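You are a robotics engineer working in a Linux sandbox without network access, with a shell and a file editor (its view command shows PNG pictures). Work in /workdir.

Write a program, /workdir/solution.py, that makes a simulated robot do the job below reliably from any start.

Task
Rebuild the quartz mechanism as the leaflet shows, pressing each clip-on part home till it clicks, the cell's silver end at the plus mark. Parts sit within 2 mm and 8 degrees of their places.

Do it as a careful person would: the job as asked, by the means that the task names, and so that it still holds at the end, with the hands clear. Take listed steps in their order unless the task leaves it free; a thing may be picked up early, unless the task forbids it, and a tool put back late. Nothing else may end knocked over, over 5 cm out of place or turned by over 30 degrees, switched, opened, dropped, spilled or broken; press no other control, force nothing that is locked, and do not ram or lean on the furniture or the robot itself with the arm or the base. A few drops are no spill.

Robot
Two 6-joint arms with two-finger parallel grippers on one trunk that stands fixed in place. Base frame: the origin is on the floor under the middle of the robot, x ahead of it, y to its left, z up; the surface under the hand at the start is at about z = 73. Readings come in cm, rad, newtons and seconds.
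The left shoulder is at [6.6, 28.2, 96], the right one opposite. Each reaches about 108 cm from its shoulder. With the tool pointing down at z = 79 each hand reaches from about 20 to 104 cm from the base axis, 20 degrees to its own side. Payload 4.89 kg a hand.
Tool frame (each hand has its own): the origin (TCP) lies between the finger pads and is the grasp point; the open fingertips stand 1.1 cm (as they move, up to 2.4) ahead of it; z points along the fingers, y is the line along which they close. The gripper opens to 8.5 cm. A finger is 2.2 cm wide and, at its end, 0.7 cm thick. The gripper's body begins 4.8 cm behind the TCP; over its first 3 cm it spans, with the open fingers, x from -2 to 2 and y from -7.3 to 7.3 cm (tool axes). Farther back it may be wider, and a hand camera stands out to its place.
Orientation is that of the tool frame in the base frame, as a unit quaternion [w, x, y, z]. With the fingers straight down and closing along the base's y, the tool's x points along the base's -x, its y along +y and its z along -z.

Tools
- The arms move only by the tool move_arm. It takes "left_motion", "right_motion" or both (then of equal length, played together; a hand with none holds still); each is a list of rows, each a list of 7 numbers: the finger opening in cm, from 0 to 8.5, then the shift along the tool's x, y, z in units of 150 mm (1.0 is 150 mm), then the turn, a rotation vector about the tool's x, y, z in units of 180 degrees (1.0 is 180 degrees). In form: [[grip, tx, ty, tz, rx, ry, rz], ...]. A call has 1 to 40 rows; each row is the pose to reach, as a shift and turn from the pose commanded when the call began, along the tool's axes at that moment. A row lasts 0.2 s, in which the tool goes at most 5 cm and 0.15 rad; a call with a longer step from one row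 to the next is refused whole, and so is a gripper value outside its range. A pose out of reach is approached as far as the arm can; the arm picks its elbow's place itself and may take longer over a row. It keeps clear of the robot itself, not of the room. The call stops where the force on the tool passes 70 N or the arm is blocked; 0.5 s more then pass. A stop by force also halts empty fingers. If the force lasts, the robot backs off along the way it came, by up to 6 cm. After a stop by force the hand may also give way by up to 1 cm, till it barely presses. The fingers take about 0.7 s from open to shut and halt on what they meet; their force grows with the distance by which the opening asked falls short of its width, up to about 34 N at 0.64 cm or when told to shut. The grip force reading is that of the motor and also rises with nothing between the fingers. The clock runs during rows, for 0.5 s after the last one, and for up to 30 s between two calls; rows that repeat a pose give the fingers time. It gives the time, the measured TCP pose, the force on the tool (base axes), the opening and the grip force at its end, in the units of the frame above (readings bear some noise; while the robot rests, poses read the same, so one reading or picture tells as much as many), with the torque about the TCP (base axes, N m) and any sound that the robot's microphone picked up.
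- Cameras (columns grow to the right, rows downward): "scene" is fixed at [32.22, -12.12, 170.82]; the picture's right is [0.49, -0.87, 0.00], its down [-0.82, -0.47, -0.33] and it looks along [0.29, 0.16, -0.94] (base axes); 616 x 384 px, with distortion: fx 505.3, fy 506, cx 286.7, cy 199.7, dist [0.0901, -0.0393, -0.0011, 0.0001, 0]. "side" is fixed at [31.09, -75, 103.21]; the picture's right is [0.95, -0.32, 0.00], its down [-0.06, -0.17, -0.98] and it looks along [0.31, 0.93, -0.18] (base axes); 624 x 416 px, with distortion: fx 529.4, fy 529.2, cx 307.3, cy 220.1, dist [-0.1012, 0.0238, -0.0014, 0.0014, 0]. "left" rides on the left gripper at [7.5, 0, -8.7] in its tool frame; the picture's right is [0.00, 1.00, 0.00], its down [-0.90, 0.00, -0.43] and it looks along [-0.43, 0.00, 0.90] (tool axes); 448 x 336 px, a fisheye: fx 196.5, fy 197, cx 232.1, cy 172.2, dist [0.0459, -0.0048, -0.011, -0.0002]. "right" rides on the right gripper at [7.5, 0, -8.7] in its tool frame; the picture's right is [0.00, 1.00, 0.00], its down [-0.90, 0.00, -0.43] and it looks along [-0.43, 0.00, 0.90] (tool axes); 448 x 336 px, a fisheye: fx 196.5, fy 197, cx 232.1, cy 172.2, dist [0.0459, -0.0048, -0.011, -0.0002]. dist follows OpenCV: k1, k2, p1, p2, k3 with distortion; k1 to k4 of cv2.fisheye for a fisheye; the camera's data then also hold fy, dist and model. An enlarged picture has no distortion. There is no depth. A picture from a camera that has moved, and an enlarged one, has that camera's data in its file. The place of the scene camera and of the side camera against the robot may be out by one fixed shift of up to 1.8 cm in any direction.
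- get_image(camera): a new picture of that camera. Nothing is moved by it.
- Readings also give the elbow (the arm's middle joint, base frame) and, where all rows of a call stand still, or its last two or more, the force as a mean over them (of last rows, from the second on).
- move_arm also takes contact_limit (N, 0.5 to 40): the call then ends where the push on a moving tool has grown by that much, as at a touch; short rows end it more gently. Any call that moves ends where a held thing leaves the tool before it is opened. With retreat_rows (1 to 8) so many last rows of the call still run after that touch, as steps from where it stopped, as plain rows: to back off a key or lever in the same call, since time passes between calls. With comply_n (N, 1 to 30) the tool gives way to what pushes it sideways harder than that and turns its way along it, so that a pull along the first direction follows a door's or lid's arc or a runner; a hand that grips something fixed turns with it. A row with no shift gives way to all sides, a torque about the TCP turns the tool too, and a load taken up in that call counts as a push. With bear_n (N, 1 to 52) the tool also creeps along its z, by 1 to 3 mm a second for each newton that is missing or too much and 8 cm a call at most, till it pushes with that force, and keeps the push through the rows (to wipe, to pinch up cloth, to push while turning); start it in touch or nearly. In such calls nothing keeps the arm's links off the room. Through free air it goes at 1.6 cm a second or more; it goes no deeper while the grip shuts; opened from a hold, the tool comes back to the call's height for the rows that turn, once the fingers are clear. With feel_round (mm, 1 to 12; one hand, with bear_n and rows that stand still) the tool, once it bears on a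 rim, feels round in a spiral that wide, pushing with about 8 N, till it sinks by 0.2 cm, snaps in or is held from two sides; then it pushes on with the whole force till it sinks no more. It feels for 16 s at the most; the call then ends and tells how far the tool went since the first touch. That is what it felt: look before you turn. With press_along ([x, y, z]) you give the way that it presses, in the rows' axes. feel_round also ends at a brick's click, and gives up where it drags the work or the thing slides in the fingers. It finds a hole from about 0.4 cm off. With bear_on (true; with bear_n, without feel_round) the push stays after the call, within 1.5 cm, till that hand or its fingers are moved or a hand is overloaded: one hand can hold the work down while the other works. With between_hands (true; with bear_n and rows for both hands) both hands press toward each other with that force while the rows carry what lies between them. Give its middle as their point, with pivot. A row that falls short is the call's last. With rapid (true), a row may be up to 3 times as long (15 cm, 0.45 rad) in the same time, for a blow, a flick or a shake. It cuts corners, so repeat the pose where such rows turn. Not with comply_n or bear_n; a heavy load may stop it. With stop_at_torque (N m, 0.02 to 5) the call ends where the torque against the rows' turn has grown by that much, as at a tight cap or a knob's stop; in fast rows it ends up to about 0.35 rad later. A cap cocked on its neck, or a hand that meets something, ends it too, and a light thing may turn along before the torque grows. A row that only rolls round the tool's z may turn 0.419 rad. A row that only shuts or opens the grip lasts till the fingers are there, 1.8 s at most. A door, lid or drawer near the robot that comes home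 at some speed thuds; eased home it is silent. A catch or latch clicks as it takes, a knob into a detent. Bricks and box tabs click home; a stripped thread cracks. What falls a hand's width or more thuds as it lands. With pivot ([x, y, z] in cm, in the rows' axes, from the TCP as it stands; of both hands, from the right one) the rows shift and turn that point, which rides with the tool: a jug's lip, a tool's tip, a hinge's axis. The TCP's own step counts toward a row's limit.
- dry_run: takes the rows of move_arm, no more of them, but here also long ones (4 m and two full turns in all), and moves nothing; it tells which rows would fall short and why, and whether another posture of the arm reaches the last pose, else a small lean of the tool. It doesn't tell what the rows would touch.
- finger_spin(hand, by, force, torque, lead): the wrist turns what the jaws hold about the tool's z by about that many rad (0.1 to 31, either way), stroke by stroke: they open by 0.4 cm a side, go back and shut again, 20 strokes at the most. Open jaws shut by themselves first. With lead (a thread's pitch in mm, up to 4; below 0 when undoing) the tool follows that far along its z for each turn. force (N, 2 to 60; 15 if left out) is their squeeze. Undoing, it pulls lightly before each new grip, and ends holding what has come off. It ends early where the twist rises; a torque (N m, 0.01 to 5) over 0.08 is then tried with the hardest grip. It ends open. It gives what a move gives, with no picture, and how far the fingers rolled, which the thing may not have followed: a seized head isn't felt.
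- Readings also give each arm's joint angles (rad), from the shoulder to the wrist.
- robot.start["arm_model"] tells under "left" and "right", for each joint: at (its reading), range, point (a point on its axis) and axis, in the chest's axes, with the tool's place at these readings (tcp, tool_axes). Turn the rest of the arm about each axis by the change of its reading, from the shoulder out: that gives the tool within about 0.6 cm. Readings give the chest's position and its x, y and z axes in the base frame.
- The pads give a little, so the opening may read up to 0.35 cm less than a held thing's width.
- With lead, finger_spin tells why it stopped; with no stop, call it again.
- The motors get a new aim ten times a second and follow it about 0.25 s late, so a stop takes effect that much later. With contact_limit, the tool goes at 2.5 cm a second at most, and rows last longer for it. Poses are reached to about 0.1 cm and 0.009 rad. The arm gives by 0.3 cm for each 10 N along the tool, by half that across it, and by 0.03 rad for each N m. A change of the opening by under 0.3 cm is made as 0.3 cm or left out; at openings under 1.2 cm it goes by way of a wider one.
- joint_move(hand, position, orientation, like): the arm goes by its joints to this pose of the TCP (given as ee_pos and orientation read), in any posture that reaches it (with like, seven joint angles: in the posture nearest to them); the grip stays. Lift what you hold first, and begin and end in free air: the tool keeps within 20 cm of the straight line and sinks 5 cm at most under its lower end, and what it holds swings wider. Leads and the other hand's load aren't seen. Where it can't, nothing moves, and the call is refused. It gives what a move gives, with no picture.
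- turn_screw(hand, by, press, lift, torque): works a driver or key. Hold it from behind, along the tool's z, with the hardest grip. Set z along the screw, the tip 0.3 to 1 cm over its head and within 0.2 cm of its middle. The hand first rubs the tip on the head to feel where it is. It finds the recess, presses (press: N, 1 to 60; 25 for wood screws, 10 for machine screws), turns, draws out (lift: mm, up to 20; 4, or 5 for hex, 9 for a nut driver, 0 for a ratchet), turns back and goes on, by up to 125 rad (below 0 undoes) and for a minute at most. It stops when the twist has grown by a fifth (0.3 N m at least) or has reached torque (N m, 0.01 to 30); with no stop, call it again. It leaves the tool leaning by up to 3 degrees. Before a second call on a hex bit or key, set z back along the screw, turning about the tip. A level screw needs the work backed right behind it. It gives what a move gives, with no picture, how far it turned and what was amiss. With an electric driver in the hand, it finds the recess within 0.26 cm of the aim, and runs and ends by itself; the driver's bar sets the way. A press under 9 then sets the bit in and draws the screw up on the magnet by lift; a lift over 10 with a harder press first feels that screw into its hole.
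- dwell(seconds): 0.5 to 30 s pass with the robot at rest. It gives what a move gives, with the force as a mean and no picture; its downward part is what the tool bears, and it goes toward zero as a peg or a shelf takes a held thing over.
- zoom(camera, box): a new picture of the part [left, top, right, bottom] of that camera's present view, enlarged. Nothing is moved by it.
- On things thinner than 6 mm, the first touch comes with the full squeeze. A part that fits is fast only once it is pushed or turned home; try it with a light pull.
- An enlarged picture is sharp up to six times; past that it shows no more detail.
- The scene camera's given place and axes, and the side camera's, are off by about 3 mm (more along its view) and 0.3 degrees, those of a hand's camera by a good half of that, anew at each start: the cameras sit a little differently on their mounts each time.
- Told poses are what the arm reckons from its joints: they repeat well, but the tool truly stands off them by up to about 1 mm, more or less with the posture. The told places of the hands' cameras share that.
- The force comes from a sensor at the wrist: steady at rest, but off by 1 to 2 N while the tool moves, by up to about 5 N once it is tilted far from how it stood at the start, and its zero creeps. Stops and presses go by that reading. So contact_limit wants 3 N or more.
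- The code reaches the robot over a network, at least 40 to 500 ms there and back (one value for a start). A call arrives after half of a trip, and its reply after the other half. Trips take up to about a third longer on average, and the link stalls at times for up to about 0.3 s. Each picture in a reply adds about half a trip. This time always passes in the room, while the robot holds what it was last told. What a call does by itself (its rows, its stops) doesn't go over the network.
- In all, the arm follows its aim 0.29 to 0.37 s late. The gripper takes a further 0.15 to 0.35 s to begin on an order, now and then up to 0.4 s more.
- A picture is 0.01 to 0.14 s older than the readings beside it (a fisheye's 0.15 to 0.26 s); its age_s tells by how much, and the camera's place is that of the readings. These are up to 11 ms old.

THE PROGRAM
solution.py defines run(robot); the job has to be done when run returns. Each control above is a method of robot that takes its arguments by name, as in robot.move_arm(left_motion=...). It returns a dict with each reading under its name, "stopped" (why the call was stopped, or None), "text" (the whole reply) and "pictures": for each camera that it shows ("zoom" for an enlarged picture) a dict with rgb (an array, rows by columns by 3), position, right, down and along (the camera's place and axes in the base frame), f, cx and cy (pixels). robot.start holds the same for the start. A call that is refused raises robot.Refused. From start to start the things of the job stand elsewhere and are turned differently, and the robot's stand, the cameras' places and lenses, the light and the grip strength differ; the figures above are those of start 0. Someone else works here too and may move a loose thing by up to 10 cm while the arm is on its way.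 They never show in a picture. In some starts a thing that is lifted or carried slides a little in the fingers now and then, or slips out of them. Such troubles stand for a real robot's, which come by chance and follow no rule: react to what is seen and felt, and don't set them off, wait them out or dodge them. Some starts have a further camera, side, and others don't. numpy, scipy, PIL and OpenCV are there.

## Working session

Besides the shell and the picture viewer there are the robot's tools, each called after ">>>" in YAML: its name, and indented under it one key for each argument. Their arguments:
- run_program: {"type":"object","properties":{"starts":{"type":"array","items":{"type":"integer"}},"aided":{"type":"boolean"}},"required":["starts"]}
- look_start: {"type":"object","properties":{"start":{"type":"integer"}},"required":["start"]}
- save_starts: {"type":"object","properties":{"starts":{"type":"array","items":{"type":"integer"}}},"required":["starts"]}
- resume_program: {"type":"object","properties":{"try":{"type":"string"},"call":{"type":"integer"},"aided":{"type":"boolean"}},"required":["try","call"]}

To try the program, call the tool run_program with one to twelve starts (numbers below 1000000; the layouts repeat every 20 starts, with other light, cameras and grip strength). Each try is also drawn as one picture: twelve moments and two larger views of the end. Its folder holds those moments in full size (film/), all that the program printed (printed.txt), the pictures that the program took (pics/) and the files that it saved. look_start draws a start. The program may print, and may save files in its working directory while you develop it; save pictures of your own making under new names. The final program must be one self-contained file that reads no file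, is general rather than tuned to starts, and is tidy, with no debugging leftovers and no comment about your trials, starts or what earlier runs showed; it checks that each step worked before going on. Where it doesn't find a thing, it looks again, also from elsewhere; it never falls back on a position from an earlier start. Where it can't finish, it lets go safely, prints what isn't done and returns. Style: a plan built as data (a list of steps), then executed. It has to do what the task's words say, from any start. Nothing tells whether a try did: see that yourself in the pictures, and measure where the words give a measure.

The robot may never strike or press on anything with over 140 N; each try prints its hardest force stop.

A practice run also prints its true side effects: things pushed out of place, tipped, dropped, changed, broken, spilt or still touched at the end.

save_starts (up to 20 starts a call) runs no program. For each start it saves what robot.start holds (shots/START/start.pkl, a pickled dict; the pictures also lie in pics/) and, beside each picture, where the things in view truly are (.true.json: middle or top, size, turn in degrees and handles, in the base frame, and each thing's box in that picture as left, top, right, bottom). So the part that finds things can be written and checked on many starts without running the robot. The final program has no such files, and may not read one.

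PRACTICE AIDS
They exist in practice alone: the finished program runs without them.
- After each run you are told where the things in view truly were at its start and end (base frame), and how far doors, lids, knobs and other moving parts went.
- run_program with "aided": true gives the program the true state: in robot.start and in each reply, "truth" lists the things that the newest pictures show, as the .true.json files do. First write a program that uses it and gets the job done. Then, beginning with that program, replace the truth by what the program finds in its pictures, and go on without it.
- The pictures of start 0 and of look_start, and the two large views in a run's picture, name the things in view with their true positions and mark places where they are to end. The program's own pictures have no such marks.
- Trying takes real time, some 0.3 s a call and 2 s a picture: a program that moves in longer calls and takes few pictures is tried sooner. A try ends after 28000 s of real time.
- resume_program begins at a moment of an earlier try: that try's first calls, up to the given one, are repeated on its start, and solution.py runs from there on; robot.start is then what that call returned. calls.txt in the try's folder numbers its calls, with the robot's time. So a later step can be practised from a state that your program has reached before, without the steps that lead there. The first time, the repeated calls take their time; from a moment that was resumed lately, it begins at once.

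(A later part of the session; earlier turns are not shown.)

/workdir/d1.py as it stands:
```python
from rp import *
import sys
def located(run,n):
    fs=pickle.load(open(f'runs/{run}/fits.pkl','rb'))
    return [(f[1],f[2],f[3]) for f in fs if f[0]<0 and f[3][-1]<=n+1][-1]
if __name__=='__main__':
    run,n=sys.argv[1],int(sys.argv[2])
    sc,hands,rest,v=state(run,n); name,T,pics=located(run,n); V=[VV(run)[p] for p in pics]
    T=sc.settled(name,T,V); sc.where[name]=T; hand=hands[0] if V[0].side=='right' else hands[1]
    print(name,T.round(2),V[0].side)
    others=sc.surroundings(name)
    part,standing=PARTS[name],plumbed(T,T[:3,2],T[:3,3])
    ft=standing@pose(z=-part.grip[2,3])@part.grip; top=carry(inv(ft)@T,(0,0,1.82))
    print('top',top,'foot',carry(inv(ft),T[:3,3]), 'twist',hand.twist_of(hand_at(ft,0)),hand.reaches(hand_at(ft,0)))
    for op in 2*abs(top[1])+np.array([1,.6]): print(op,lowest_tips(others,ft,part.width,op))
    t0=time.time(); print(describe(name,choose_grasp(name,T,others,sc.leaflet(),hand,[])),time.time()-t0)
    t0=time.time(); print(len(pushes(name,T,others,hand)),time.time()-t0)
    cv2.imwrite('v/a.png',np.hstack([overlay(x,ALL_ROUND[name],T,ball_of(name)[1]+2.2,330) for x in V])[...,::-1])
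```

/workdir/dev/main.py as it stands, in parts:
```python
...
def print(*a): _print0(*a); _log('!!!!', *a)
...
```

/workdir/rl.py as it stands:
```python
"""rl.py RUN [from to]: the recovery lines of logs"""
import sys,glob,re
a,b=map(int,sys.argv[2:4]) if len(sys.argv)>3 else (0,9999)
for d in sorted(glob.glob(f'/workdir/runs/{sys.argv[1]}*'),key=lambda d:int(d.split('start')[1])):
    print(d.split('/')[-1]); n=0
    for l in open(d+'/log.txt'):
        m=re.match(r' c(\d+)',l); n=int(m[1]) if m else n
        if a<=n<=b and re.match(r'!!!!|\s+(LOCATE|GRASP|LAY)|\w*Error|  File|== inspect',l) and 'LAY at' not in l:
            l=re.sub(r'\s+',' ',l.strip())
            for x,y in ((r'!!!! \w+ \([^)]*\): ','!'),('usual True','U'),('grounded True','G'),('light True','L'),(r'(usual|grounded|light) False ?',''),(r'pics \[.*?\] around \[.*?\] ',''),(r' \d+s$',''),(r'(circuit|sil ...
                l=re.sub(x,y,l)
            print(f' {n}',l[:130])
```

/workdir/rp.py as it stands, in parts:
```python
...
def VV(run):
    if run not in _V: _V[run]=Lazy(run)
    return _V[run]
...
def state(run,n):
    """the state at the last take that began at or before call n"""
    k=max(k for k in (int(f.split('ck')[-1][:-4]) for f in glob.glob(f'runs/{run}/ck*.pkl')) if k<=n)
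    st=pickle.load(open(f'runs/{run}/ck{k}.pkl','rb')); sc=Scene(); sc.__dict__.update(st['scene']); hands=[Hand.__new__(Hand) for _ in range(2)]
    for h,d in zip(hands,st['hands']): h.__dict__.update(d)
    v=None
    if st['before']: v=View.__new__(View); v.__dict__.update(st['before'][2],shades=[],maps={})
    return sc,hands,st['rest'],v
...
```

>>> run_program:
  starts: [1,8,10,14,16]
  aided: true

```text
start 1: the program ran to its end; ended at 1871 s after 866 calls; force stops 0; side effects: none; picture: runs/051_start1/film.png
truly, at the start (base frame, cm): stator plate middle [59.0, -20.3, 75.0], turned -83.0 degrees; copper coil middle [51.4, -11.0, 75.5], turned -83.0 degrees; rotor middle [34.6, -2.2, 73.9], turned 129.0 degrees; white gear middle [38.4, 17.0, 73.8], turned 54.0 degrees; yellow gear middle [58.3, 18.9, 73.7], turned 177.0 degrees; blue gear middle [52.4, 28.8, 75.5], turned -90.0 degrees; red gear middle [52.4, 17.8, 75.4], turned -90.0 degrees; green gear middle [46.8, 23.3, 75.4], turned -90.0 degrees; circuit card middle [51.8, -16.2, 74.9], turned -83.0 degrees; bridge plate middle [57.6, -12.7, 75.0], turned -83.0 degrees; gold contact middle [52.7, -21.8, 74.9], turned -83.0 degrees; silver contact middle [53.2, -26.0, 74.9], turned -83.0 degrees; smoky cover middle [42.3, 37.5, 74.1], turned 173.0 degrees; setting wheel middle [36.7, -26.9, 73.6], turned -72.0 degrees; hanger plate middle [59.3, -25.4, 75.0], turned -83.0 degrees; red cell middle [35.7, -10.0, 73.7], turned -31.0 degrees
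truly, at the end (base frame, cm): stator plate middle [52.5, 5.9, 74.6], turned -90.0 degrees; copper coil middle [52.5, 6.7, 75.2], turned 90.0 degrees; rotor middle [51.5, 5.5, 75.4], turned 155.0 degrees; white gear middle [52.7, 4.5, 75.6], turned -161.0 degrees; yellow gear middle [51.7, 3.1, 75.7], turned 60.0 degrees; blue gear middle [52.8, 1.8, 75.8], turned 139.0 degrees; red gear middle [51.5, 0.5, 75.9], turned -135.0 degrees; green gear middle [53.7, -0.1, 75.9], turned -140.0 degrees; circuit card middle [54.5, 3.5, 75.5], turned -90.0 degrees; bridge plate middle [52.0, 2.2, 76.6], turned -90.0 degrees; gold contact middle [57.4, 0.1, 75.4], turned -90.0 degrees; silver contact middle [57.4, 5.5, 75.4], turned -90.0 degrees; smoky cover middle [52.2, 2.8, 76.0], turned -90.0 degrees; setting wheel middle [53.7, -0.1, 77.7], turned -36.0 degrees; hanger plate middle [60.4, 2.8, 74.6], turned -90.0 degrees; red cell middle [57.4, 2.8, 75.8], turned -90.0 degrees
sim time 1871.2 cpu 389

start 8: the program ran to its end; ended at 2584 s after 1041 calls; force stops 0; side effects: q cover is still touched; picture: runs/051_start8/film.png
truly, at the start (base frame, cm): stator plate middle [67.3, -17.0, 75.0], turned -85.0 degrees; copper coil middle [59.9, -7.5, 75.5], turned -85.0 degrees; rotor middle [54.4, 1.4, 73.9], turned 51.0 degrees; white gear middle [50.9, 33.9, 73.8], turned 176.0 degrees; yellow gear middle [43.5, 4.3, 73.7], turned -105.0 degrees; blue gear middle [68.3, 30.9, 75.5], turned -102.0 degrees; red gear middle [66.0, 20.1, 75.4], turned -102.0 degrees; green gear middle [61.7, 26.7, 75.4], turned -102.0 degrees; circuit card middle [60.2, -12.7, 74.9], turned -85.0 degrees; bridge plate middle [66.1, -9.4, 75.0], turned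 -85.0 degrees; gold contact middle [61.0, -18.3, 74.9], turned -85.0 degrees; silver contact middle [61.4, -22.6, 74.9], turned -85.0 degrees; smoky cover middle [45.3, -21.5, 74.1], turned 66.0 degrees; setting wheel middle [74.7, -3.9, 73.6], turned 23.0 degrees; hanger plate middle [67.4, -22.1, 75.0], turned -85.0 degrees; red cell middle [55.0, -16.9, 74.7], turned 76.0 degrees
truly, at the end (base frame, cm): stator plate middle [62.8, 9.5, 74.2], turned -94.0 degrees; copper coil middle [62.9, 10.3, 74.7], turned 86.0 degrees; rotor middle [54.3, 1.5, 73.9], turned 6.0 degrees; white gear middle [62.9, 8.1, 75.4], turned -39.0 degrees; yellow gear middle [61.8, 6.8, 75.7], turned 143.0 degrees; blue gear middle [62.8, 5.5, 75.9], turned 80.0 degrees; red gear middle [61.4, 4.3, 76.2], turned 177.0 degrees; green gear middle [63.5, 3.6, 76.3], turned 134.0 degrees; circuit card middle [54.3, -5.1, 73.2], turned 10.0 degrees; bridge plate middle [49.7, 4.6, 73.1], turned 180.0 degrees; gold contact middle [69.0, -13.3, 74.1], turned -145.0 degrees; silver contact middle [53.8, -23.6, 73.9], turned -175.0 degrees; smoky cover middle [42.1, 42.0, 100.5], turned 180.0 degrees; setting wheel middle [74.7, -3.9, 73.6], turned 23.0 degrees; hanger plate middle [67.5, -22.1, 75.0], turned -85.0 degrees; red cell middle [55.2, -17.0, 74.7], turned 76.0 degrees
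GAVE UP rotor
GAVE UP circuit card
GAVE UP bridge plate
GAVE UP silver contact
GAVE UP gold contact
sim time 2584.1 cpu 614

start 10: the program ran to its end; ended at 1382 s after 718 calls; force stops 0; side effects: none; picture: runs/051_start10/film.png
truly, at the start (base frame, cm): stator plate middle [76.6, -26.4, 75.0], turned -87.0 degrees; copper coil middle [69.6, -16.7, 75.5], turned -87.0 degrees; rotor middle [78.7, -9.0, 73.9], turned -161.0 degrees; white gear middle [68.9, -10.9, 73.8], turned -148.0 degrees; yellow gear middle [77.2, 13.7, 73.7], turned -130.0 degrees; blue gear middle [58.3, 25.0, 75.5], turned -61.0 degrees; red gear middle [63.6, 15.4, 75.4], turned -61.0 degrees; green gear middle [56.1, 17.5, 75.4], turned -61.0 degrees; circuit card middle [69.7, -21.9, 74.9], turned -87.0 degrees; bridge plate middle [75.7, -18.8, 75.0], turned -87.0 degrees; gold contact middle [70.2, -27.5, 74.9], turned -87.0 degrees; silver contact middle [70.4, -31.8, 74.9], turned -87.0 degrees; smoky cover middle [51.9, -19.1, 74.1], turned -84.0 degrees; setting wheel middle [59.9, -10.5, 73.6], turned -144.0 degrees; hanger plate middle [76.5, -31.5, 75.0], turned -87.0 degrees; red cell middle [55.2, -30.6, 73.7], turned 131.0 degrees
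truly, at the end (base frame, cm): stator plate middle [67.5, 0.9, 74.6], turned -90.0 degrees; copper coil middle [67.6, 1.6, 75.2], turned 90.0 degrees; rotor middle [66.5, 0.4, 75.4], turned -93.0 degrees; white gear middle [67.7, -0.6, 75.6], turned -13.0 degrees; yellow gear middle [66.7, -2.0, 75.7], turned -79.0 degrees; blue gear middle [67.8, -3.2, 75.8], turned -113.0 degrees; red gear middle [66.5, -4.6, 75.9], turned -172.0 degrees; green gear middle [68.7, -5.2, 75.9], turned -48.0 degrees; circuit card middle [69.5, -1.6, 75.5], turned -90.0 degrees; bridge plate middle [67.0, -2.9, 76.6], turned -90.0 degrees; gold contact middle [72.4, -4.9, 75.4], turned -90.0 degrees; silver contact middle [72.4, 0.4, 75.4], turned -90.0 degrees; smoky cover middle [67.2, -2.3, 76.0], turned -90.0 degrees; setting wheel middle [68.7, -5.2, 77.7], turned -10.0 degrees; hanger plate middle [75.4, -2.3, 74.6], turned -90.0 degrees; red cell middle [72.4, -2.3, 75.8], turned -91.0 degrees
sim time 1381.7 cpu 259

start 14: the program ran to its end; ended at 1679 s after 789 calls; force stops 0; side effects: none; picture: runs/051_start14/film.png
truly, at the start (base frame, cm): stator plate middle [61.3, -13.2, 75.0], turned -91.0 degrees; copper coil middle [55.1, -2.9, 75.5], turned -91.0 degrees; rotor middle [66.3, 34.2, 73.9], turned 71.0 degrees; white gear middle [45.8, 35.8, 73.8], turned 18.0 degrees; yellow gear middle [69.7, 24.2, 73.7], turned 25.0 degrees; blue gear middle [58.7, 39.5, 75.5], turned -95.0 degrees; red gear middle [57.7, 28.6, 75.4], turned -95.0 degrees; green gear middle [52.7, 34.6, 75.4], turned -95.0 degrees; circuit card middle [54.8, -8.1, 74.9], turned -91.0 degrees; bridge plate middle [61.0, -5.5, 75.0], turned -91.0 degrees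; gold contact middle [54.9, -13.8, 74.9], turned -91.0 degrees; silver contact middle [54.8, -18.0, 74.9], turned -91.0 degrees; smoky cover middle [41.4, 7.9, 74.1], turned 142.0 degrees; setting wheel middle [50.4, 7.2, 73.6], turned -151.0 degrees; hanger plate middle [60.9, -18.3, 75.0], turned -91.0 degrees; red cell middle [40.7, -7.3, 73.7], turned -11.0 degrees
truly, at the end (base frame, cm): stator plate middle [57.6, 15.9, 74.6], turned -90.0 degrees; copper coil middle [57.6, 16.7, 75.2], turned 90.0 degrees; rotor middle [56.5, 15.4, 75.4], turned -43.0 degrees; white gear middle [57.7, 14.4, 75.6], turned -24.0 degrees; yellow gear middle [56.7, 13.0, 75.7], turned -142.0 degrees; blue gear middle [57.7, 11.7, 75.8], turned -175.0 degrees; red gear middle [56.5, 10.4, 75.9], turned -146.0 degrees; green gear middle [58.7, 9.8, 75.9], turned -33.0 degrees; circuit card middle [59.5, 13.4, 75.5], turned -90.0 degrees; bridge plate middle [57.0, 12.1, 76.6], turned -90.0 degrees; gold contact middle [62.4, 10.1, 75.4], turned -90.0 degrees; silver contact middle [62.4, 15.4, 75.4], turned -90.0 degrees; smoky cover middle [57.2, 12.7, 76.0], turned -90.0 degrees; setting wheel middle [58.7, 9.8, 77.7], turned 140.0 degrees; hanger plate middle [65.4, 12.7, 74.6], turned -90.0 degrees; red cell middle [62.4, 12.7, 75.8], turned -90.0 degrees
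sim time 1679.3 cpu 299

start 16: the program ran to its end; ended at 1594 s after 783 calls; force stops 0; side effects: none; picture: runs/051_start16/film.png
truly, at the start (base frame, cm): stator plate middle [76.8, -18.3, 75.0], turned -95.0 degrees; copper coil middle [71.4, -7.6, 75.5], turned -95.0 degrees; rotor middle [59.4, 31.2, 73.9], turned -110.0 degrees; white gear middle [60.0, 8.0, 73.8], turned 77.0 degrees; yellow gear middle [53.0, 21.0, 73.7], turned -143.0 degrees; blue gear middle [81.9, 28.6, 75.5], turned -76.0 degrees; red gear middle [84.6, 17.9, 75.4], turned -76.0 degrees; green gear middle [77.9, 21.8, 75.4], turned -76.0 degrees; circuit card middle [70.7, -12.8, 74.9], turned -95.0 degrees; bridge plate middle [77.1, -10.6, 75.0], turned -95.0 degrees; gold contact middle [70.4, -18.4, 74.9], turned -95.0 degrees; silver contact middle [70.0, -22.6, 74.9], turned -95.0 degrees; smoky cover middle [63.2, 20.7, 74.1], turned 74.0 degrees; setting wheel middle [88.3, -22.9, 73.6], turned 113.0 degrees; hanger plate middle [76.0, -23.3, 75.0], turned -95.0 degrees; red cell middle [57.4, -5.0, 73.7], turned 176.0 degrees
truly, at the end (base frame, cm): stator plate middle [72.5, 6.0, 74.6], turned -90.0 degrees; copper coil middle [72.5, 6.7, 75.2], turned 90.0 degrees; rotor middle [71.5, 5.5, 75.4], turned 101.0 degrees; white gear middle [72.7, 4.5, 75.6], turned 73.0 degrees; yellow gear middle [71.7, 3.0, 75.7], turned 171.0 degrees; blue gear middle [72.8, 1.8, 75.8], turned 157.0 degrees; red gear middle [71.5, 0.5, 75.9], turned -123.0 degrees; green gear middle [73.7, -0.1, 75.9], turned 145.0 degrees; circuit card middle [74.5, 3.5, 75.5], turned -90.0 degrees; bridge plate middle [72.0, 2.2, 76.6], turned -90.0 degrees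; gold contact middle [77.4, 0.1, 75.4], turned -90.0 degrees; silver contact middle [77.4, 5.4, 75.4], turned -90.0 degrees; smoky cover middle [72.2, 2.8, 76.0], turned -90.0 degrees; setting wheel middle [90.0, -22.3, 73.6], turned 158.0 degrees; hanger plate middle [80.4, 2.8, 74.6], turned -90.0 degrees; red cell middle [77.4, 2.8, 75.8], turned -90.0 degrees
GAVE UP setting wheel
sim time 1593.5 cpu 289
```

```bash
cd /workdir; python3 rl.py 051_start8 | cut -c1-150 | head -70; python3 rl.py 051_start16 690 800 | cut -c1-170
```

```text
051_start8
 43 !DROPPED
 52 LOC sup 0.85 at [61.7 14.2 73.5] tilt 0 TRUE ([61.7 14.2 73.6] 0)
 52 GR m1.58 w 1.76 op 2.66 G h 71 p-24 r-0 lay 0.52
 63 LAY cost 0.60 p-24 r0 tilt 0 drop 0.18
 77 LOC sup 0.91 at [50.5 10.7 72.9] tilt 0 TRUE ([50.5 10.8 73.1] 0)
 77 GR m1.79 w 0.96 op 1.86 U G h -179 p25 r-0 lay 0.55
 99 == inspect c99 t226
 113 !DROPPED
 121 LOC rotor sup 0.41 at [59.4 2.4 74.2] tilt 96 TRUE ([54.2 1.5 73.9] 0)
 127 LOC rotor sup 0.55 at [60.1 12.5 74.7] tilt 80 TRUE ([54.2 1.5 73.9] 0)
 133 LOC rotor sup 0.5 at [64.4 12.2 74.2] tilt 104 TRUE ([54.2 1.5 73.9] 0)
 139 LOC rotor sup 0.47 at [53.6 2. 74.3] tilt 32 TRUE ([54.2 1.5 73.9] 0)
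 139 GR rotor m2.61 w 0.56 op 1.06 h 180 p-44 r0 lay 0.59
 146 !missed the rotor
 155 LOC rotor sup 0.4 at [60.1 11.9 75.2] tilt 90 TRUE ([54.2 1.5 73.9] 0)
 161 LOC rotor sup 0.49 at [64.6 10.7 74.6] tilt 96 TRUE ([54.2 1.5 73.9] 0)
 167 LOC rotor sup 0.43 at [64.5 10.6 74.9] tilt 96 TRUE ([54.2 1.5 73.9] 0)
 173 LOC rotor sup 0.46 at [59.2 3.0 74.7] tilt 146 TRUE ([54.2 1.5 73.9] 0)
 173 GR rotor None
 173 GR push rotor 0 []
 173 !there is no room to take the rotor
 182 LOC rotor sup 0.48 at [64.6 10.8 74.7] tilt 71 TRUE ([54.2 1.5 73.9] 0)
 188 LOC rotor sup 0.5 at [67.3 9.1 74.5] tilt 96 TRUE ([54.2 1.5 73.9] 0)
 194 LOC rotor sup 0.44 at [64.4 10.6 75.3] tilt 69 TRUE ([54.2 1.5 73.9] 0)
 200 LOC rotor sup 0.5 at [64.5 10.6 74.9] tilt 96 TRUE ([54.2 1.5 73.9] 0)
 200 GR rotor None
 200 GR push rotor 0 []
 200 !there is no room to take the rotor
 209 LOC rotor sup 0.46 at [64.8 10.4 73.8] tilt 96 TRUE ([54.2 1.5 73.9] 0)
 215 LOC rotor sup 0.47 at [64.5 10.6 74.9] tilt 101 TRUE ([54.2 1.5 73.9] 0)
 221 LOC rotor sup 0.51 at [67.2 9.3 75.0] tilt 96 TRUE ([54.2 1.5 73.9] 0)
 227 LOC rotor sup 0.53 at [64.5 10.6 74.9] tilt 96 TRUE ([54.2 1.5 73.9] 0)
 227 GR rotor None
 227 GR push rotor 0 []
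 227 !there is no room to take the rotor
 236 LOC rotor sup 0.51 at [64.6 10.7 74.7] tilt 96 TRUE ([54.2 1.5 73.9] 0)
 242 LOC rotor sup 0.52 at [67.4 9.3 75.] tilt 96 TRUE ([54.2 1.5 73.9] 0)
 248 LOC rotor sup 0.52 at [64.5 10.6 74.9] tilt 96 TRUE ([54.2 1.5 73.9] 0)
 254 LOC rotor sup 0.49 at [64.5 10.7 75.1] tilt 96 TRUE ([54.2 1.5 73.9] 0)
 254 GR rotor None
 254 GR push rotor 0 []
 254 !there is no room to take the rotor
 256 !!!! GAVE UP rotor
 269 !DROPPED
 277 LOC sup 0.76 at [58.1 8.6 74.8] tilt 55 TRUE ([58.2 8.7 74.9] 53)
 277 GR m3.37 w 1.00 op 1.90 h 166 p7 r-9 lay 0.55
 285 LAY cost 0.55 p-48 r0 tilt 0 drop -0.00
 297 LOC sup 0.84 at [49.9 12.1 73.4] tilt 2 TRUE ([50.0 12.1 73.6] 0)
 297 GR m3.34 w 1.00 op 1.90 U h -91 p-10 r2 lay 0.54
 315 == inspect c315 t876
 328 !stopped in row 11 (left hand): the held thing left the tool
 338 LOC sup 0.79 at [55.8 -2.6 72.9] tilt 77 TRUE ([55.9 -2.6 73.1] 76)
 338 GR m1.02 w 3.80 op 4.30 G L h -158 p-31 r-0 lay 0.71
 348 GR left_behind True [([55.8 -2.5 73.1] 76)]
 348 !the was not lifted
 359 LOC sup 0.79 at [55.8 -2.5 73.] tilt 77 TRUE ([55.8 -2.5 73.1] 76)
 359 GR m1.45 w 3.80 op 4.30 G L h -158 p-43 r0 lay 0.72
 369 !missed the 
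 379 LOC sup 0.8 at [55.7 -2.6 73.0] tilt 77 TRUE ([55.7 -2.6 73.1] 76)
 379 GR m1.45 w 3.80 op 4.30 G L h -156 p-43 r-0 lay 0.72
 379 GR push 61 (array([55.8 -2.5 75.9]) -135 0 array([-0.8 0.8 0.]))
 379 GR m2.51 w 3.80 op 4.70 h -156 p29 r-0 lay 0.31
 396 LOC sup 0.79 at [55.0 -1.8 72.9] tilt 76 TRUE ([55.0 -1.8 73.1] 76)
 396 GR m2.32 w 3.80 op 4.70 h -156 p28 r0 lay 0.16
 404 LAY cost 0.16 PROP p-36 r0 tilt 12 drop 0.00
 405 LAY board shift [-0.16 0.13 0.] -0.3 pic 406 [([54.3 -5.7 81.7] 49)]
 420 LOC sup 0.94 at [54.4 -4.8 73.0] tilt 90 TRUE ([54.4 -4.8 73.2] 90)
 420 GR m1.19 w 3.80 op 4.30 G L h -82 p-42 r0 lay 0.16
 430 GR left_behind True [([54.4 -4.9 73.2] 90)]
051_start16
 697 LOC sup 0.57 at [76.3 -5.0 73.7] tilt 152 TRUE ([76.3 -5.0 73.9] 154)
 697 GR m3.09 w 1.50 op 2.40 h 94 p-3 r-3 lay 2.25
 705 LAY cost 2.25 p-60 r-3 tilt 96 drop -0.00
 717 LOC sup 0.67 at [89.8 -22.2 73.5] tilt 87 TRUE ([89.9 -22.3 73.7] 87)
 717 GR m3.03 w 1.50 op 2.40 h 86 p3 r5 lay 0.99
 725 LAY cost 1.01 p-60 r0 tilt 24 drop 0.03
 731 !the right arm fell short
 733 !the right arm fell short
 735 !the right arm fell short
 737 !the right arm fell short
 739 !the right arm fell short
 740 !!!! GAVE UP 
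 752 !DROPPED
 760 LOC red cell sup 0.85 at [63.1 5.3 73.5] tilt 9 TRUE ([63.1 5.4 73.7] 15)
 760 GR red cell m3.25 w 1.44 op 2.34 U h -126 p-10 r1 lay 0.54
 780 == inspect red cell c780 t1586
```

```bash
cd /workdir && for s in 1 10 14; do python3 rl.py 051_start$s | cut -c1-130 | grep -v -E "== inspect|DROPPED" | grep -v -E "LOC.*tilt [0-3] TRUE.* [0-3]\)|GR m.* U h" ; done
```

```text
051_start1
 50 LOC sup 0.81 at [54.5 10.3 73.3] tilt 14 TRUE ([54.5 10.4 73.5] 19)
 50 GR m1.99 w 1.76 op 2.66 G h -88 p22 r-0 lay 0.60
 61 LAY cost 0.66 p36 r0 tilt 0 drop 0.25
 74 GR m1.79 w 0.96 op 1.86 U G h -180 p25 r0 lay 0.55
 119 LOC rotor sup 0.77 at [44.8 1.0 73.3] tilt 96 TRUE ([44.8 1.0 73.3] 95)
 119 GR rotor m1.62 w 0.56 op 1.46 G h 68 p36 r5 lay 0.64
 131 !stopped in row 3 (right hand): the held thing left the tool
 140 LOC rotor sup 0.83 at [44.1 0.2 73.3] tilt 96 TRUE ([44.2 0.2 73.3] 95)
 140 GR rotor m1.65 w 0.56 op 1.46 G h -111 p-48 r-4 lay 0.64
 152 LAY rotor cost 0.64 p42 r0 tilt 6 drop -0.00
 165 GR rotor m3.33 w 0.56 op 1.46 U h 56 p-0 r-0 lay 0.50
 196 !stopped in row 3 (right hand): the held thing left the tool
 225 LOC sup 0.74 at [53.7 -6.2 73.2] tilt 102 TRUE ([53.7 -6.3 73.5] 90)
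 225 GR m3.04 w 1.25 op 2.15 h -114 p-29 r12 lay 1.38
 233 !stopped in row 3 (right hand): the held thing left the tool
 242 LOC sup 0.74 at [54.0 -6.3 73.3] tilt 104 TRUE ([54.0 -6.3 73.5] 90)
 242 GR m2.97 w 1.25 op 2.15 h 70 p29 r-14 lay 1.38
 249 !missed the 
 258 LOC sup 0.76 at [54.1 -6.3 73.4] tilt 103 TRUE ([54.1 -6.3 73.5] 90)
 258 GR m2.96 w 1.25 op 2.15 h 90 p-41 r-13 lay 1.38
 258 GR push 8 (array([56.3 -5.8 75.5]) -75 0 array([-1.1 -0.3 0.]))
 258 GR m2.96 w 1.25 op 2.15 h 90 p-41 r-13 lay 1.38
 272 LOC sup 0.7 at [53.2 -6.3 73.4] tilt 90 TRUE ([53.2 -6.4 73.5] 90)
 272 GR m3.23 w 1.25 op 2.15 h -91 p18 r-0 lay 1.41
 280 LAY cost 1.41 p-12 r-41 tilt 49 drop 0.02
 293 LOC sup 0.72 at [41.3 -0.5 73.3] tilt 101 TRUE ([41.3 -0.6 73.5] 90)
 293 GR m3.21 w 3.83 op 4.73 h 9 p5 r2 lay 1.22
 301 LAY cost 1.24 p-60 r0 tilt 36 drop 0.07
 380 GR white gear m3.31 w 0.56 op 1.46 U h 67 p2 r1 lay 0.50
 388 !missed the white gear
 415 GR white gear m3.31 w 0.56 op 1.46 U h -32 p-0 r0 lay 0.50
 458 GR yellow gear m3.21 w 0.56 op 1.46 U h 35 p-0 r-0 lay 0.50
 499 GR blue gear m3.09 w 0.56 op 1.46 U h -15 p0 r-0 lay 0.50
 539 LOC green gear sup 0.48 at [44.7 17.1 74.4] tilt 5 TRUE ([44.8 17.1 74.5] 0)
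 557 GR green gear m3.12 w 0.56 op 1.46 U h 163 p-4 r-2 lay 0.50
 597 GR red gear m3.12 w 0.56 op 1.46 U h -71 p0 r0 lay 0.50
 716 LOC sup 0.94 at [39.7 15.3 74.6] tilt 7 TRUE ([39.8 15.4 74.6] 6)
 841 LOC red cell sup 0.9 at [39.9 -5.4 73.6] tilt 9 TRUE ([39.9 -5.4 73.7] 10)
 841 GR red cell m3.26 w 1.44 op 2.34 U h -58 p-10 r1 lay 0.54
051_start10
 48 LOC sup 0.73 at [67.6 -2.6 76.0] tilt 56 TRUE ([67.7 -2.7 76.1] 56)
 48 GR m3.11 w 0.96 op 1.86 h 38 p-16 r0 lay 0.78
 56 LAY cost 0.78 p-60 r0 tilt 12 drop 0.00
 69 GR m1.79 w 0.96 op 1.86 U G h -91 p25 r-0 lay 0.55
 117 GR rotor m3.33 w 0.56 op 1.46 U h -120 p-0 r0 lay 0.50
 155 LOC sup 0.75 at [68.1 -2.3 75.2] tilt 138 TRUE ([68.2 -2.4 75.4] 137)
 155 GR m2.21 w 3.83 op 4.73 G h 64 p19 r10 lay 1.67
 165 LAY cost 1.72 p-60 r0 tilt 60 drop 0.19
 178 LOC sup 0.8 at [54.3 -6.5 73.3] tilt 90 TRUE ([54.4 -6.5 73.5] 90)
 178 GR m3.10 w 3.83 op 4.73 h -89 p6 r0 lay 1.01
 186 LAY cost 1.02 p-60 r0 tilt 24 drop 0.05
 263 GR white gear m3.31 w 0.56 op 1.46 U h -134 p-1 r-2 lay 0.50
 307 GR yellow gear m3.21 w 0.56 op 1.46 U h -159 p-0 r-0 lay 0.50
 348 GR blue gear m3.09 w 0.56 op 1.46 U h 4 p0 r0 lay 0.50
 390 LOC green gear sup 0.53 at [58.7 5.9 73.3] tilt 4 TRUE ([58.8 5.9 73.5] 0)
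 402 LOC green gear sup 0.48 at [69.5 -1.0 75.5] tilt 73 TRUE ([58.8 5.9 73.5] 0)
 408 LOC green gear sup 0.47 at [58.1 5.9 73.7] tilt 52 TRUE ([58.8 5.9 73.5] 0)
 408 GR green gear m3.13 w 0.56 op 1.46 U h 157 p-3 r-3 lay 0.50
 448 GR red gear m3.12 w 0.56 op 1.46 U h -34 p0 r-0 lay 0.50
 691 LOC red cell sup 0.73 at [66.3 11.0 73.5] tilt 52 TRUE ([66.3 11.0 73.7] 146)
 691 GR red cell m2.97 w 1.44 op 1.94 U h 58 p-10 r-2 lay 0.54
051_start14
 48 LOC sup 0.79 at [59.0 0. 73.5] tilt 26 TRUE ([59.0 0.0 73.6] 27)
 48 GR m3.20 w 1.76 op 2.66 h -99 p10 r-1 lay 0.75
 56 LAY cost 0.73 p36 r0 tilt 0 drop 0.41
 68 GR m1.79 w 0.96 op 1.86 U G h 91 p25 r0 lay 0.55
 113 GR rotor m3.33 w 0.56 op 1.46 U h 46 p-0 r-0 lay 0.50
 154 LOC sup 0.64 at [57.8 10.9 75.3] tilt 84 TRUE ([57.8 11.0 75.4] 75)
 154 GR m2.47 w 3.83 op 4.73 h 75 p-12 r5 lay 1.20
 162 LAY cost 1.20 p-60 r-6 tilt 36 drop -0.00
 243 GR white gear m3.31 w 0.56 op 1.46 U h 150 p-2 r-1 lay 0.50
 301 GR yellow gear m3.21 w 0.56 op 1.46 U h 19 p2 r-1 lay 0.50
 344 LOC blue gear sup 0.67 at [60.8 18.8 74.] tilt 133 TRUE ([60.8 18.8 74.1] 132)
 344 GR blue gear m2.76 w 2.72 op 3.62 h -96 p25 r1 lay 1.84
 352 LAY blue gear cost 1.83 p-60 r0 tilt 48 drop 0.84
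 366 GR blue gear m3.09 w 0.56 op 1.46 U h -77 p0 r-0 lay 0.50
 418 LOC green gear sup 0.06 at [52.7 34.5 75.2] tilt 5 TRUE ([51.1 30.8 74.5] 0)
 424 GR green gear m3.13 w 0.56 op 1.46 U h -23 p2 r1 lay 0.50
 465 GR red gear m3.12 w 0.56 op 1.46 U h -88 p-0 r0 lay 0.50
 583 LOC sup 0.86 at [50.3 8.0 74.5] tilt 7 TRUE ([50.3 8.1 74.7] 7)
 583 GR m3.38 w 5.88 op 6.78 h -85 p-6 r2 lay 0.50
 591 LAY cost 0.50 p-0 r0 tilt 0 drop 0.00
 764 LOC red cell sup 0.94 at [45.2 0.7 73.6] tilt 13 TRUE ([45.3 0.7 73.7] 91)
 764 GR red cell m3.13 w 1.44 op 2.34 U h -46 p10 r-3 lay 0.54
051_start16
 51 LOC sup 0.82 at [74.6 0.4 75.0] tilt 20 TRUE ([74.6 0.5 75.2] 19)
 51 GR m2.41 w 0.96 op 1.86 G h -166 p32 r1 lay 0.61
 59 LAY cost 0.66 p18 r0 tilt 6 drop 0.10
 71 GR m1.79 w 0.96 op 1.86 U G h -91 p25 r-0 lay 0.55
 119 GR rotor m3.33 w 0.56 op 1.46 U h -17 p0 r-0 lay 0.50
 158 LOC sup 0.67 at [75.5 -5.3 74.4] tilt 14 TRUE ([75.5 -5.5 74.5] 16)
 224 LOC white gear sup 0.74 at [67.0 5.4 73.5] tilt 119 TRUE ([67.0 5.4 73.6] 119)
 224 GR white gear m3.25 w 0.14 op 1.04 h -128 p-6 r29 lay 1.38
 232 LAY white gear cost 1.38 p-0 r-42 tilt 48 drop 0.01
 244 GR white gear m3.31 w 0.56 op 1.46 U h -8 p-0 r-0 lay 0.50
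 288 LOC yellow gear sup 0.4 at [72.9 7.4 74.1] tilt 114 TRUE ([67.5 11.2 73.7] 0)
 294 GR yellow gear m3.21 w 0.56 op 1.46 U h -42 p-0 r-0 lay 0.50
 334 GR blue gear m3.09 w 0.56 op 1.46 U h 14 p-0 r-0 lay 0.50
 376 LOC green gear sup 0.54 at [74.8 19.0 73.2] tilt 6 TRUE ([74.8 19.0 73.5] 0)
 376 GR green gear m3.10 w 0.56 op 1.46 h 19 p6 r2 lay 0.50
 385 LAY green gear cost 0.50 p-0 r0 tilt 0 drop -0.00
 397 LOC green gear sup 0.49 at [60.8 6.5 73.3] tilt 7 TRUE ([60.8 6.4 73.5] 0)
 403 LOC green gear sup 0.51 at [60.8 6.5 73.2] tilt 7 TRUE ([60.8 6.4 73.5] 0)
 415 GR green gear m3.12 w 0.56 op 1.46 U h -60 p4 r-6 lay 0.50
 456 GR red gear m3.12 w 0.56 op 1.46 U h 95 p0 r-0 lay 0.50
 463 !missed the red gear
 478 LOC red gear sup 0.65 at [71.8 19.9 73.3] tilt 7 TRUE ([72.0 19.8 73.5] 0)
 478 GR red gear m3.11 w 0.56 op 1.46 U h -80 p-3 r6 lay 0.50
 697 LOC sup 0.57 at [76.3 -5.0 73.7] tilt 152 TRUE ([76.3 -5.0 73.9] 154)
 697 GR m3.09 w 1.50 op 2.40 h 94 p-3 r-3 lay 2.25
 705 LAY cost 2.25 p-60 r-3 tilt 96 drop -0.00
 717 LOC sup 0.67 at [89.8 -22.2 73.5] tilt 87 TRUE ([89.9 -22.3 73.7] 87)
 717 GR m3.03 w 1.50 op 2.40 h 86 p3 r5 lay 0.99
 725 LAY cost 1.01 p-60 r0 tilt 24 drop 0.03
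 731 !the right arm fell short
 733 !the right arm fell short
 735 !the right arm fell short
 737 !the right arm fell short
 739 !the right arm fell short
 740 !!!! GAVE UP 
 760 LOC red cell sup 0.85 at [63.1 5.3 73.5] tilt 9 TRUE ([63.1 5.4 73.7] 15)
 760 GR red cell m3.25 w 1.44 op 2.34 U h -126 p-10 r1 lay 0.54
051_start10
 48 LOC sup 0.73 at [67.6 -2.6 76.0] tilt 56 TRUE ([67.7 -2.7 76.1] 56)
 48 GR m3.11 w 0.96 op 1.86 h 38 p-16 r0 lay 0.78
 56 LAY cost 0.78 p-60 r0 tilt 12 drop 0.00
 69 GR m1.79 w 0.96 op 1.86 U G h -91 p25 r-0 lay 0.55
 117 GR rotor m3.33 w 0.56 op 1.46 U h -120 p-0 r0 lay 0.50
 155 LOC sup 0.75 at [68.1 -2.3 75.2] tilt 138 TRUE ([68.2 -2.4 75.4] 137)
 155 GR m2.21 w 3.83 op 4.73 G h 64 p19 r10 lay 1.67
 165 LAY cost 1.72 p-60 r0 tilt 60 drop 0.19
 178 LOC sup 0.8 at [54.3 -6.5 73.3] tilt 90 TRUE ([54.4 -6.5 73.5] 90)
 178 GR m3.10 w 3.83 op 4.73 h -89 p6 r0 lay 1.01
 186 LAY cost 1.02 p-60 r0 tilt 24 drop 0.05
 263 GR white gear m3.31 w 0.56 op 1.46 U h -134 p-1 r-2 lay 0.50
 307 GR yellow gear m3.21 w 0.56 op 1.46 U h -159 p-0 r-0 lay 0.50
 348 GR blue gear m3.09 w 0.56 op 1.46 U h 4 p0 r0 lay 0.50
 390 LOC green gear sup 0.53 at [58.7 5.9 73.3] tilt 4 TRUE ([58.8 5.9 73.5] 0)
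 402 LOC green gear sup 0.48 at [69.5 -1.0 75.5] tilt 73 TRUE ([58.8 5.9 73.5] 0)
 408 LOC green gear sup 0.47 at [58.1 5.9 73.7] tilt 52 TRUE ([58.8 5.9 73.5] 0)
 408 GR green gear m3.13 w 0.56 op 1.46 U h 157 p-3 r-3 lay 0.50
 448 GR red gear m3.12 w 0.56 op 1.46 U h -34 p0 r-0 lay 0.50
 691 LOC red cell sup 0.73 at [66.3 11.0 73.5] tilt 52 TRUE ([66.3 11.0 73.7] 146)
 691 GR red cell m2.97 w 1.44 op 1.94 U h 58 p-10 r-2 lay 0.54
051_start14
 48 LOC sup 0.79 at [59.0 0. 73.5] tilt 26 TRUE ([59.0 0.0 73.6] 27)
 48 GR m3.20 w 1.76 op 2.66 h -99 p10 r-1 lay 0.75
 56 LAY cost 0.73 p36 r0 tilt 0 drop 0.41
 68 GR m1.79 w 0.96 op 1.86 U G h 91 p25 r0 lay 0.55
 113 GR rotor m3.33 w 0.56 op 1.46 U h 46 p-0 r-0 lay 0.50
 154 LOC sup 0.64 at [57.8 10.9 75.3] tilt 84 TRUE ([57.8 11.0 75.4] 75)
 154 GR m2.47 w 3.83 op 4.73 h 75 p-12 r5 lay 1.20
 162 LAY cost 1.20 p-60 r-6 tilt 36 drop -0.00
 243 GR white gear m3.31 w 0.56 op 1.46 U h 150 p-2 r-1 lay 0.50
 301 GR yellow gear m3.21 w 0.56 op 1.46 U h 19 p2 r-1 lay 0.50
 344 LOC blue gear sup 0.67 at [60.8 18.8 74.] tilt 133 TRUE ([60.8 18.8 74.1] 132)
 344 GR blue gear m2.76 w 2.72 op 3.62 h -96 p25 r1 lay 1.84
 352 LAY blue gear cost 1.83 p-60 r0 tilt 48 drop 0.84
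 366 GR blue gear m3.09 w 0.56 op 1.46 U h -77 p0 r-0 lay 0.50
 418 LOC green gear sup 0.06 at [52.7 34.5 75.2] tilt 5 TRUE ([51.1 30.8 74.5] 0)
 424 GR green gear m3.13 w 0.56 op 1.46 U h -23 p2 r1 lay 0.50
 465 GR red gear m3.12 w 0.56 op 1.46 U h -88 p-0 r0 lay 0.50
 583 LOC sup 0.86 at [50.3 8.0 74.5] tilt 7 TRUE ([50.3 8.1 74.7] 7)
 583 GR m3.38 w 5.88 op 6.78 h -85 p-6 r2 lay 0.50
 591 LAY cost 0.50 p-0 r0 tilt 0 drop 0.00
 764 LOC red cell sup 0.94 at [45.2 0.7 73.6] tilt 13 TRUE ([45.3 0.7 73.7] 91)
 764 GR red cell m3.13 w 1.44 op 2.34 U h -46 p10 r-3 lay 0.54
```

```bash
cd /workdir && sed -i 's|glob.glob(f./workdir/runs/{sys.argv\[1\]}\*.)|glob.glob(f"/workdir/runs/{sys.argv[1]}"+"*"*("start" not in sys.argv[1]))|' rl.py && grep -n -E "^ c(40[4-9]|41[0-3]) |LAY|WORK" runs/051_start8/log.txt | sed -n '/c404/,/c413/p' | cut -c1-200; grep -E "PLACES" runs/051_start8/log.txt | sed -n 2,4p; python3 - <<'E'
from rp import *
V=VV('051_start8'); sc,hands,rest,bef=state('051_start8',115)
ns=[n for n in V.d if 113<n<125]; print(ns)
v=V[ns[0]]; c=cv2.imread(f'runs/051_start8/chg{ns[0]}.png')
print(v.rgb.shape)
cv2.imwrite('v/a.png',np.hstack([gam(bef.rgb,.8)[::-1,::-1,::-1],gam(v.rgb,.8)[::-1,::-1,::-1],c[::-1,::-1]]))
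E
```

```text
537: c404 t1139 r n3 g0.00  -> [54.13, -2.23, 78.15] gap 3.8 F [-0.7, 0.6, -0.3] 
538:   LAY circuit card cost 0.16 PROP pitch -36 roll 0 tilt 12 drop 0.00
539:   WORK 1.14 True [ 56.6 -26.   73.1]
540:   WORK 0.0 True [54.7 -5.7 73.1]
541: c405 t1144 r n13 g0.00  -> [54.7, -5.7, 84.45] gap 3.8 F [-0.47, -0.2, -0.41] 
543:   LAY board shift [-0.16  0.13  0.  ] -0.3 pic 406 [([54.3, -5.7, 81.7], 49)]
544: c407 t1149 r n19 g0.00  -> [54.46, -4.09, 78.19] gap 3.8 F [-1.6, -0.2, -1.0] 
545: c408 t1150 r n3 g0.00  -> [54.46, -4.07, 76.75] gap 3.8 F [-1.47, -0.01, -1.1] 
546: c409 t1152 r n2 g0.00 con3.0 -> [54.43, -4.04, 76.05] gap 3.8 F [-0.7, 1.3, 1.0] 
547: c410 t1153 r n2 g5.00  -> [54.35, -4.12, 75.98] gap 4.99 F [-1.16, 0.18, -0.37] 
548: c411 t1156 r n7 g5.00  -> [54.04, -0.62, 80.79] gap 4.99 F [-1.1, -0.6, -1.5] 
549:   LAY at [54.59 -5.85 74.12] head -85
550: c412 t1160 r n17 g5.00  -> [41.95, -41.97, 102.97] gap 4.99 F [0.0, -0.2, -0.6] 
551: c413 t1164 l n16 g8.50  -> [62.04, -2.88, 109.02] gap 8.51 F [0.02, -0.25, 0.75] 
   PLACES pic 71 [[50.0, 10.6], [39.1, -5.1], [66.7, -16.5]] near [50.5 10.8 73.3]
   PLACES pic 116 [[60.5, 1.6], [61.2, 13.8], [66.0, 13.8]] near [52.3  3.6 81.2]
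   PLACES pic 150 [[66.3, 11.9], [63.1, 11.9], [58.6, 4.6]] near [59.7 12.5 75. ]
[116, 118, 120, 122, 124]
(448, 448, 3)
```

View /workdir/v/a.png

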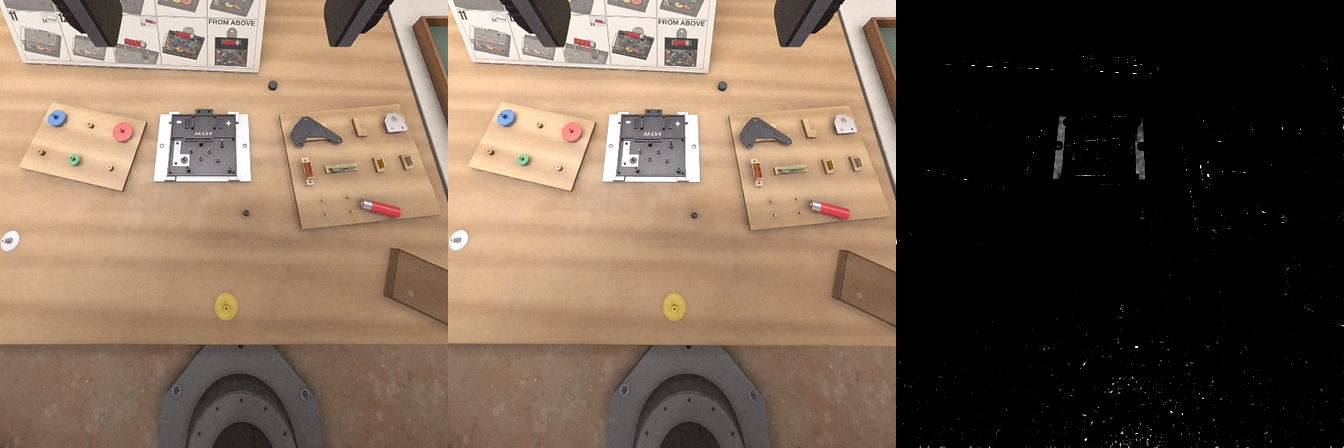

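```bash
cd /workdir && python3 rl.py 051_start8 420 1041 | cut -c1-135 | grep -v -E "LOC.*tilt [0-3] TRUE.* [0-3]\)|GR [a-z]* gear m.* U h|LAY board" | head -75;  python3 d1.py 051_start8 420 | tail -2
```

```text
051_start8
 420 LOC sup 0.94 at [54.4 -4.8 73.0] tilt 90 TRUE ([54.4 -4.8 73.2] 90)
 420 GR m1.19 w 3.80 op 4.30 G L h -82 p-42 r0 lay 0.16
 430 GR left_behind True [([54.4 -4.9 73.2] 90)]
 430 !the was not lifted
 441 LOC sup 0.88 at [54.3 -4.9 73.0] tilt 90 TRUE ([54.4 -4.9 73.2] 90)
 441 GR m0.96 w 3.80 op 4.30 G L h 99 p30 r-0 lay 0.19
 451 !stopped in row 3 (right hand): the held thing left the tool
 452 !!!! GAVE UP 
 465 !DROPPED
 494 == inspect white gear c494 t1371
 508 !DROPPED
 540 == inspect yellow gear c540 t1470
 553 !DROPPED
 586 == inspect blue gear c586 t1569
 600 !DROPPED
 608 LOC green gear sup 0.54 at [60.8 25.7 74.3] tilt 7 TRUE ([60.9 25.7 74.5] 0)
 614 LOC green gear sup 0.49 at [64.4 9.8 75.1] tilt 111 TRUE ([60.9 25.7 74.5] 0)
 620 LOC green gear sup 0.44 at [39.8 6.1 73.5] tilt 73 TRUE ([60.9 25.7 74.5] 0)
 626 LOC green gear sup 0.38 at [56.8 20.5 74.3] tilt 115 TRUE ([60.9 25.7 74.5] 0)
 626 GR green gear m3.10 w 0.56 op 1.46 h 10 p7 r-0 lay 0.50
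 636 LAY green gear cost 0.50 p-0 r0 tilt 0 drop -0.00
 671 == inspect green gear c671 t1785
 685 !DROPPED
 713 == inspect red gear c713 t1873
 751 !the does not go in
 786 !the did not click
 796 LOC sup 0.82 at [61.6 5.7 77.] tilt 8 TRUE ([61.7 5.8 77.1] 8)
 796 GR m3.22 w 7.60 op 8.50 U h 176 p10 r8 lay 0.66
 806 !the housing is not to be seen
 812 !the housing is not to be seen
 818 !the housing is not to be seen
 821 LAY cost 0.68 p-0 r0 tilt 10 drop 0.00
 826 !!!! GAVE UP 
 838 !the housing is not to be seen
 844 !the housing is not to be seen
 850 !the housing is not to be seen
 853 LAY cost 0.15 PROP p-0 r18 tilt 14 drop -0.00
 868 LOC sup 0.61 at [57.4 -25.8 73.7] tilt 13 TRUE ([57.5 -25.8 73.9] 14)
 868 GR m3.52 w 0.13 op 1.85 U h -175 p0 r0 lay 0.14
 879 !the housing is not to be seen
 885 !the housing is not to be seen
 888 LAY cost 0.16 PROP p-0 r18 tilt 14 drop -0.00
 895 !!!! GAVE UP 
 907 !the housing is not to be seen
 913 !the housing is not to be seen
 919 !the housing is not to be seen
 922 LAY cost 0.18 PROP p-0 r-18 tilt 15 drop 0.00
 925 !stopped in row 10 (right hand): the held thing left the tool
 934 LOC sup 0.79 at [68.8 -13.4 73.9] tilt 90 TRUE ([68.8 -13.4 74.1] 90)
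 934 GR m1.11 w 1.20 op 1.70 G L h 45 p-42 r0 lay 0.16
 947 GR left_behind True [([69.0 -13.3 74.1] 90)]
 947 !the was not lifted
 949 !!!! GAVE UP 
 961 !DROPPED
 970 GR m3.39 w 5.88 op 6.78 U h 51 p0 r-0 lay 0.50
 987 !the way down is blocked for the 
 999 !the way down is blocked for the 
 1007 !the way down is blocked for the 
 1008 LAY cost 0.51 p-0 r0 tilt 1 drop -0.00
 1023 GR m3.39 w 5.88 op 6.78 U h 90 p0 r-0 lay 0.50
 1039 !the way down is blocked for the 
m1.19 w3.80 op4.3 GL pitch -42 roll 0 LAY P c0.16 pitch 36 roll 0 tilt 12 drop 0.00 0.11031246185302734
31 1.4548931121826172
```

View /workdir/v/a.png

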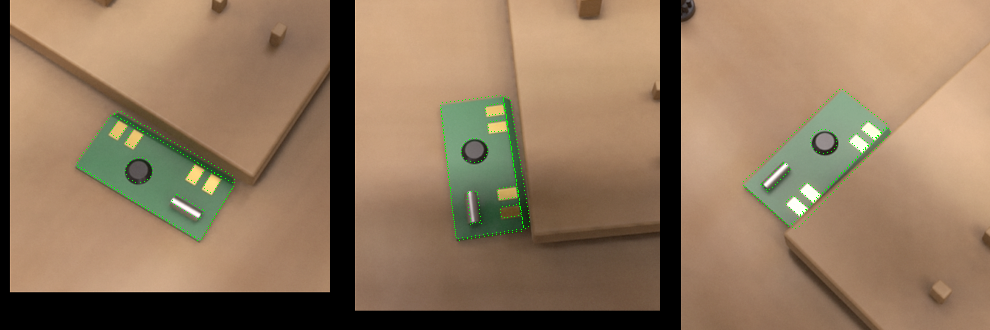

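```bash
cd /workdir && cat > d2.py <<'E'
import re,glob,numpy as np,collections,sys,pickle
R=[]
for f in sorted(glob.glob('runs/039*/log.txt')+glob.glob('runs/0[4-9]*/log.txt')):
    for l in open(f):
        m=re.match(r'\s+LOCATE (.*?) pics (\[.*?\]) around \[(.*?)\] sup (\S+) share (\S+) at \[(.*?)\] tilt (\d+) TRUE \(\[(.*?)\], (\d+)\)',l)
        if m:
            at=np.array(m[6].split(),float); tr=np.array(m[8].split(','),float)
            R.append(dict(name=m[1],sup=float(m[4]),share=float(m[5]),err=np.linalg.norm((at-tr)[:2]),tilt=int(m[7]),ttilt=int(m[9]),run=f.split('/')[1],pics=eval(m[2]),around=np.array(m[3].split(),float),true=tr,at=at))
pickle.dump(R,open('locs.pkl','wb'))
if __name__=='__main__':
  for name in sorted({r['name'] for r in R}):
    t=sorted(r['sup'] for r in R if r['name']==name and r['err']<.6); f=sorted(r['sup'] for r in R if r['name']==name and r['err']>=.6)
    print(f'{name:15}',len(t),'true low',t[:6],'| false',len(f),'high',f[-6:])
E
python3 d2.py
```

```text
blue gear       10 true low [0.58, 0.58, 0.59, 0.61, 0.62, 0.64] | false 0 high []
bridge plate    60 true low [0.58, 0.63, 0.7, 0.72, 0.73, 0.73] | false 1 high [0.44]
circuit card    61 true low [0.5, 0.51, 0.55, 0.58, 0.59, 0.66] | false 7 high [0.47, 0.47, 0.52, 0.59, 0.61, 0.66]
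copper coil     17 true low [0.64, 0.67, 0.7, 0.72, 0.74, 0.74] | false 0 high []
gold contact    65 true low [0.51, 0.56, 0.57, 0.58, 0.59, 0.61] | false 6 high [0.1, 0.4, 0.57, 0.58, 0.58, 0.69]
green gear      11 true low [0.48, 0.49, 0.5, 0.5, 0.51, 0.51] | false 16 high [0.4, 0.44, 0.47, 0.48, 0.49, 0.59]
hanger plate    73 true low [0.55, 0.62, 0.64, 0.64, 0.66, 0.76] | false 1 high [0.48]
red cell        6 true low [0.73, 0.85, 0.85, 0.9, 0.92, 0.94] | false 0 high []
red gear        8 true low [0.61, 0.63, 0.65, 0.65, 0.65, 0.66] | false 1 high [0.05]
rotor           10 true low [0.69, 0.7, 0.75, 0.76, 0.77, 0.8] | false 20 high [0.51, 0.51, 0.52, 0.52, 0.53, 0.55]
setting wheel   7 true low [0.57, 0.67, 0.8, 0.86, 0.88, 0.92] | false 0 high []
silver contact  78 true low [0.48, 0.48, 0.49, 0.52, 0.53, 0.54] | false 20 high [0.57, 0.57, 0.64, 0.72, 0.78, 0.81]
smoky cover     9 true low [0.86, 0.86, 0.9, 0.9, 0.91, 0.94] | false 0 high []
stator plate    16 true low [0.73, 0.79, 0.8, 0.81, 0.82, 0.83] | false 0 high []
white gear      10 true low [0.53, 0.57, 0.58, 0.58, 0.59, 0.62] | false 2 high [0.05, 0.09]
yellow gear     7 true low [0.63, 0.63, 0.64, 0.65, 0.67, 0.68] | false 4 high [0.19, 0.39, 0.4, 0.4]
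```

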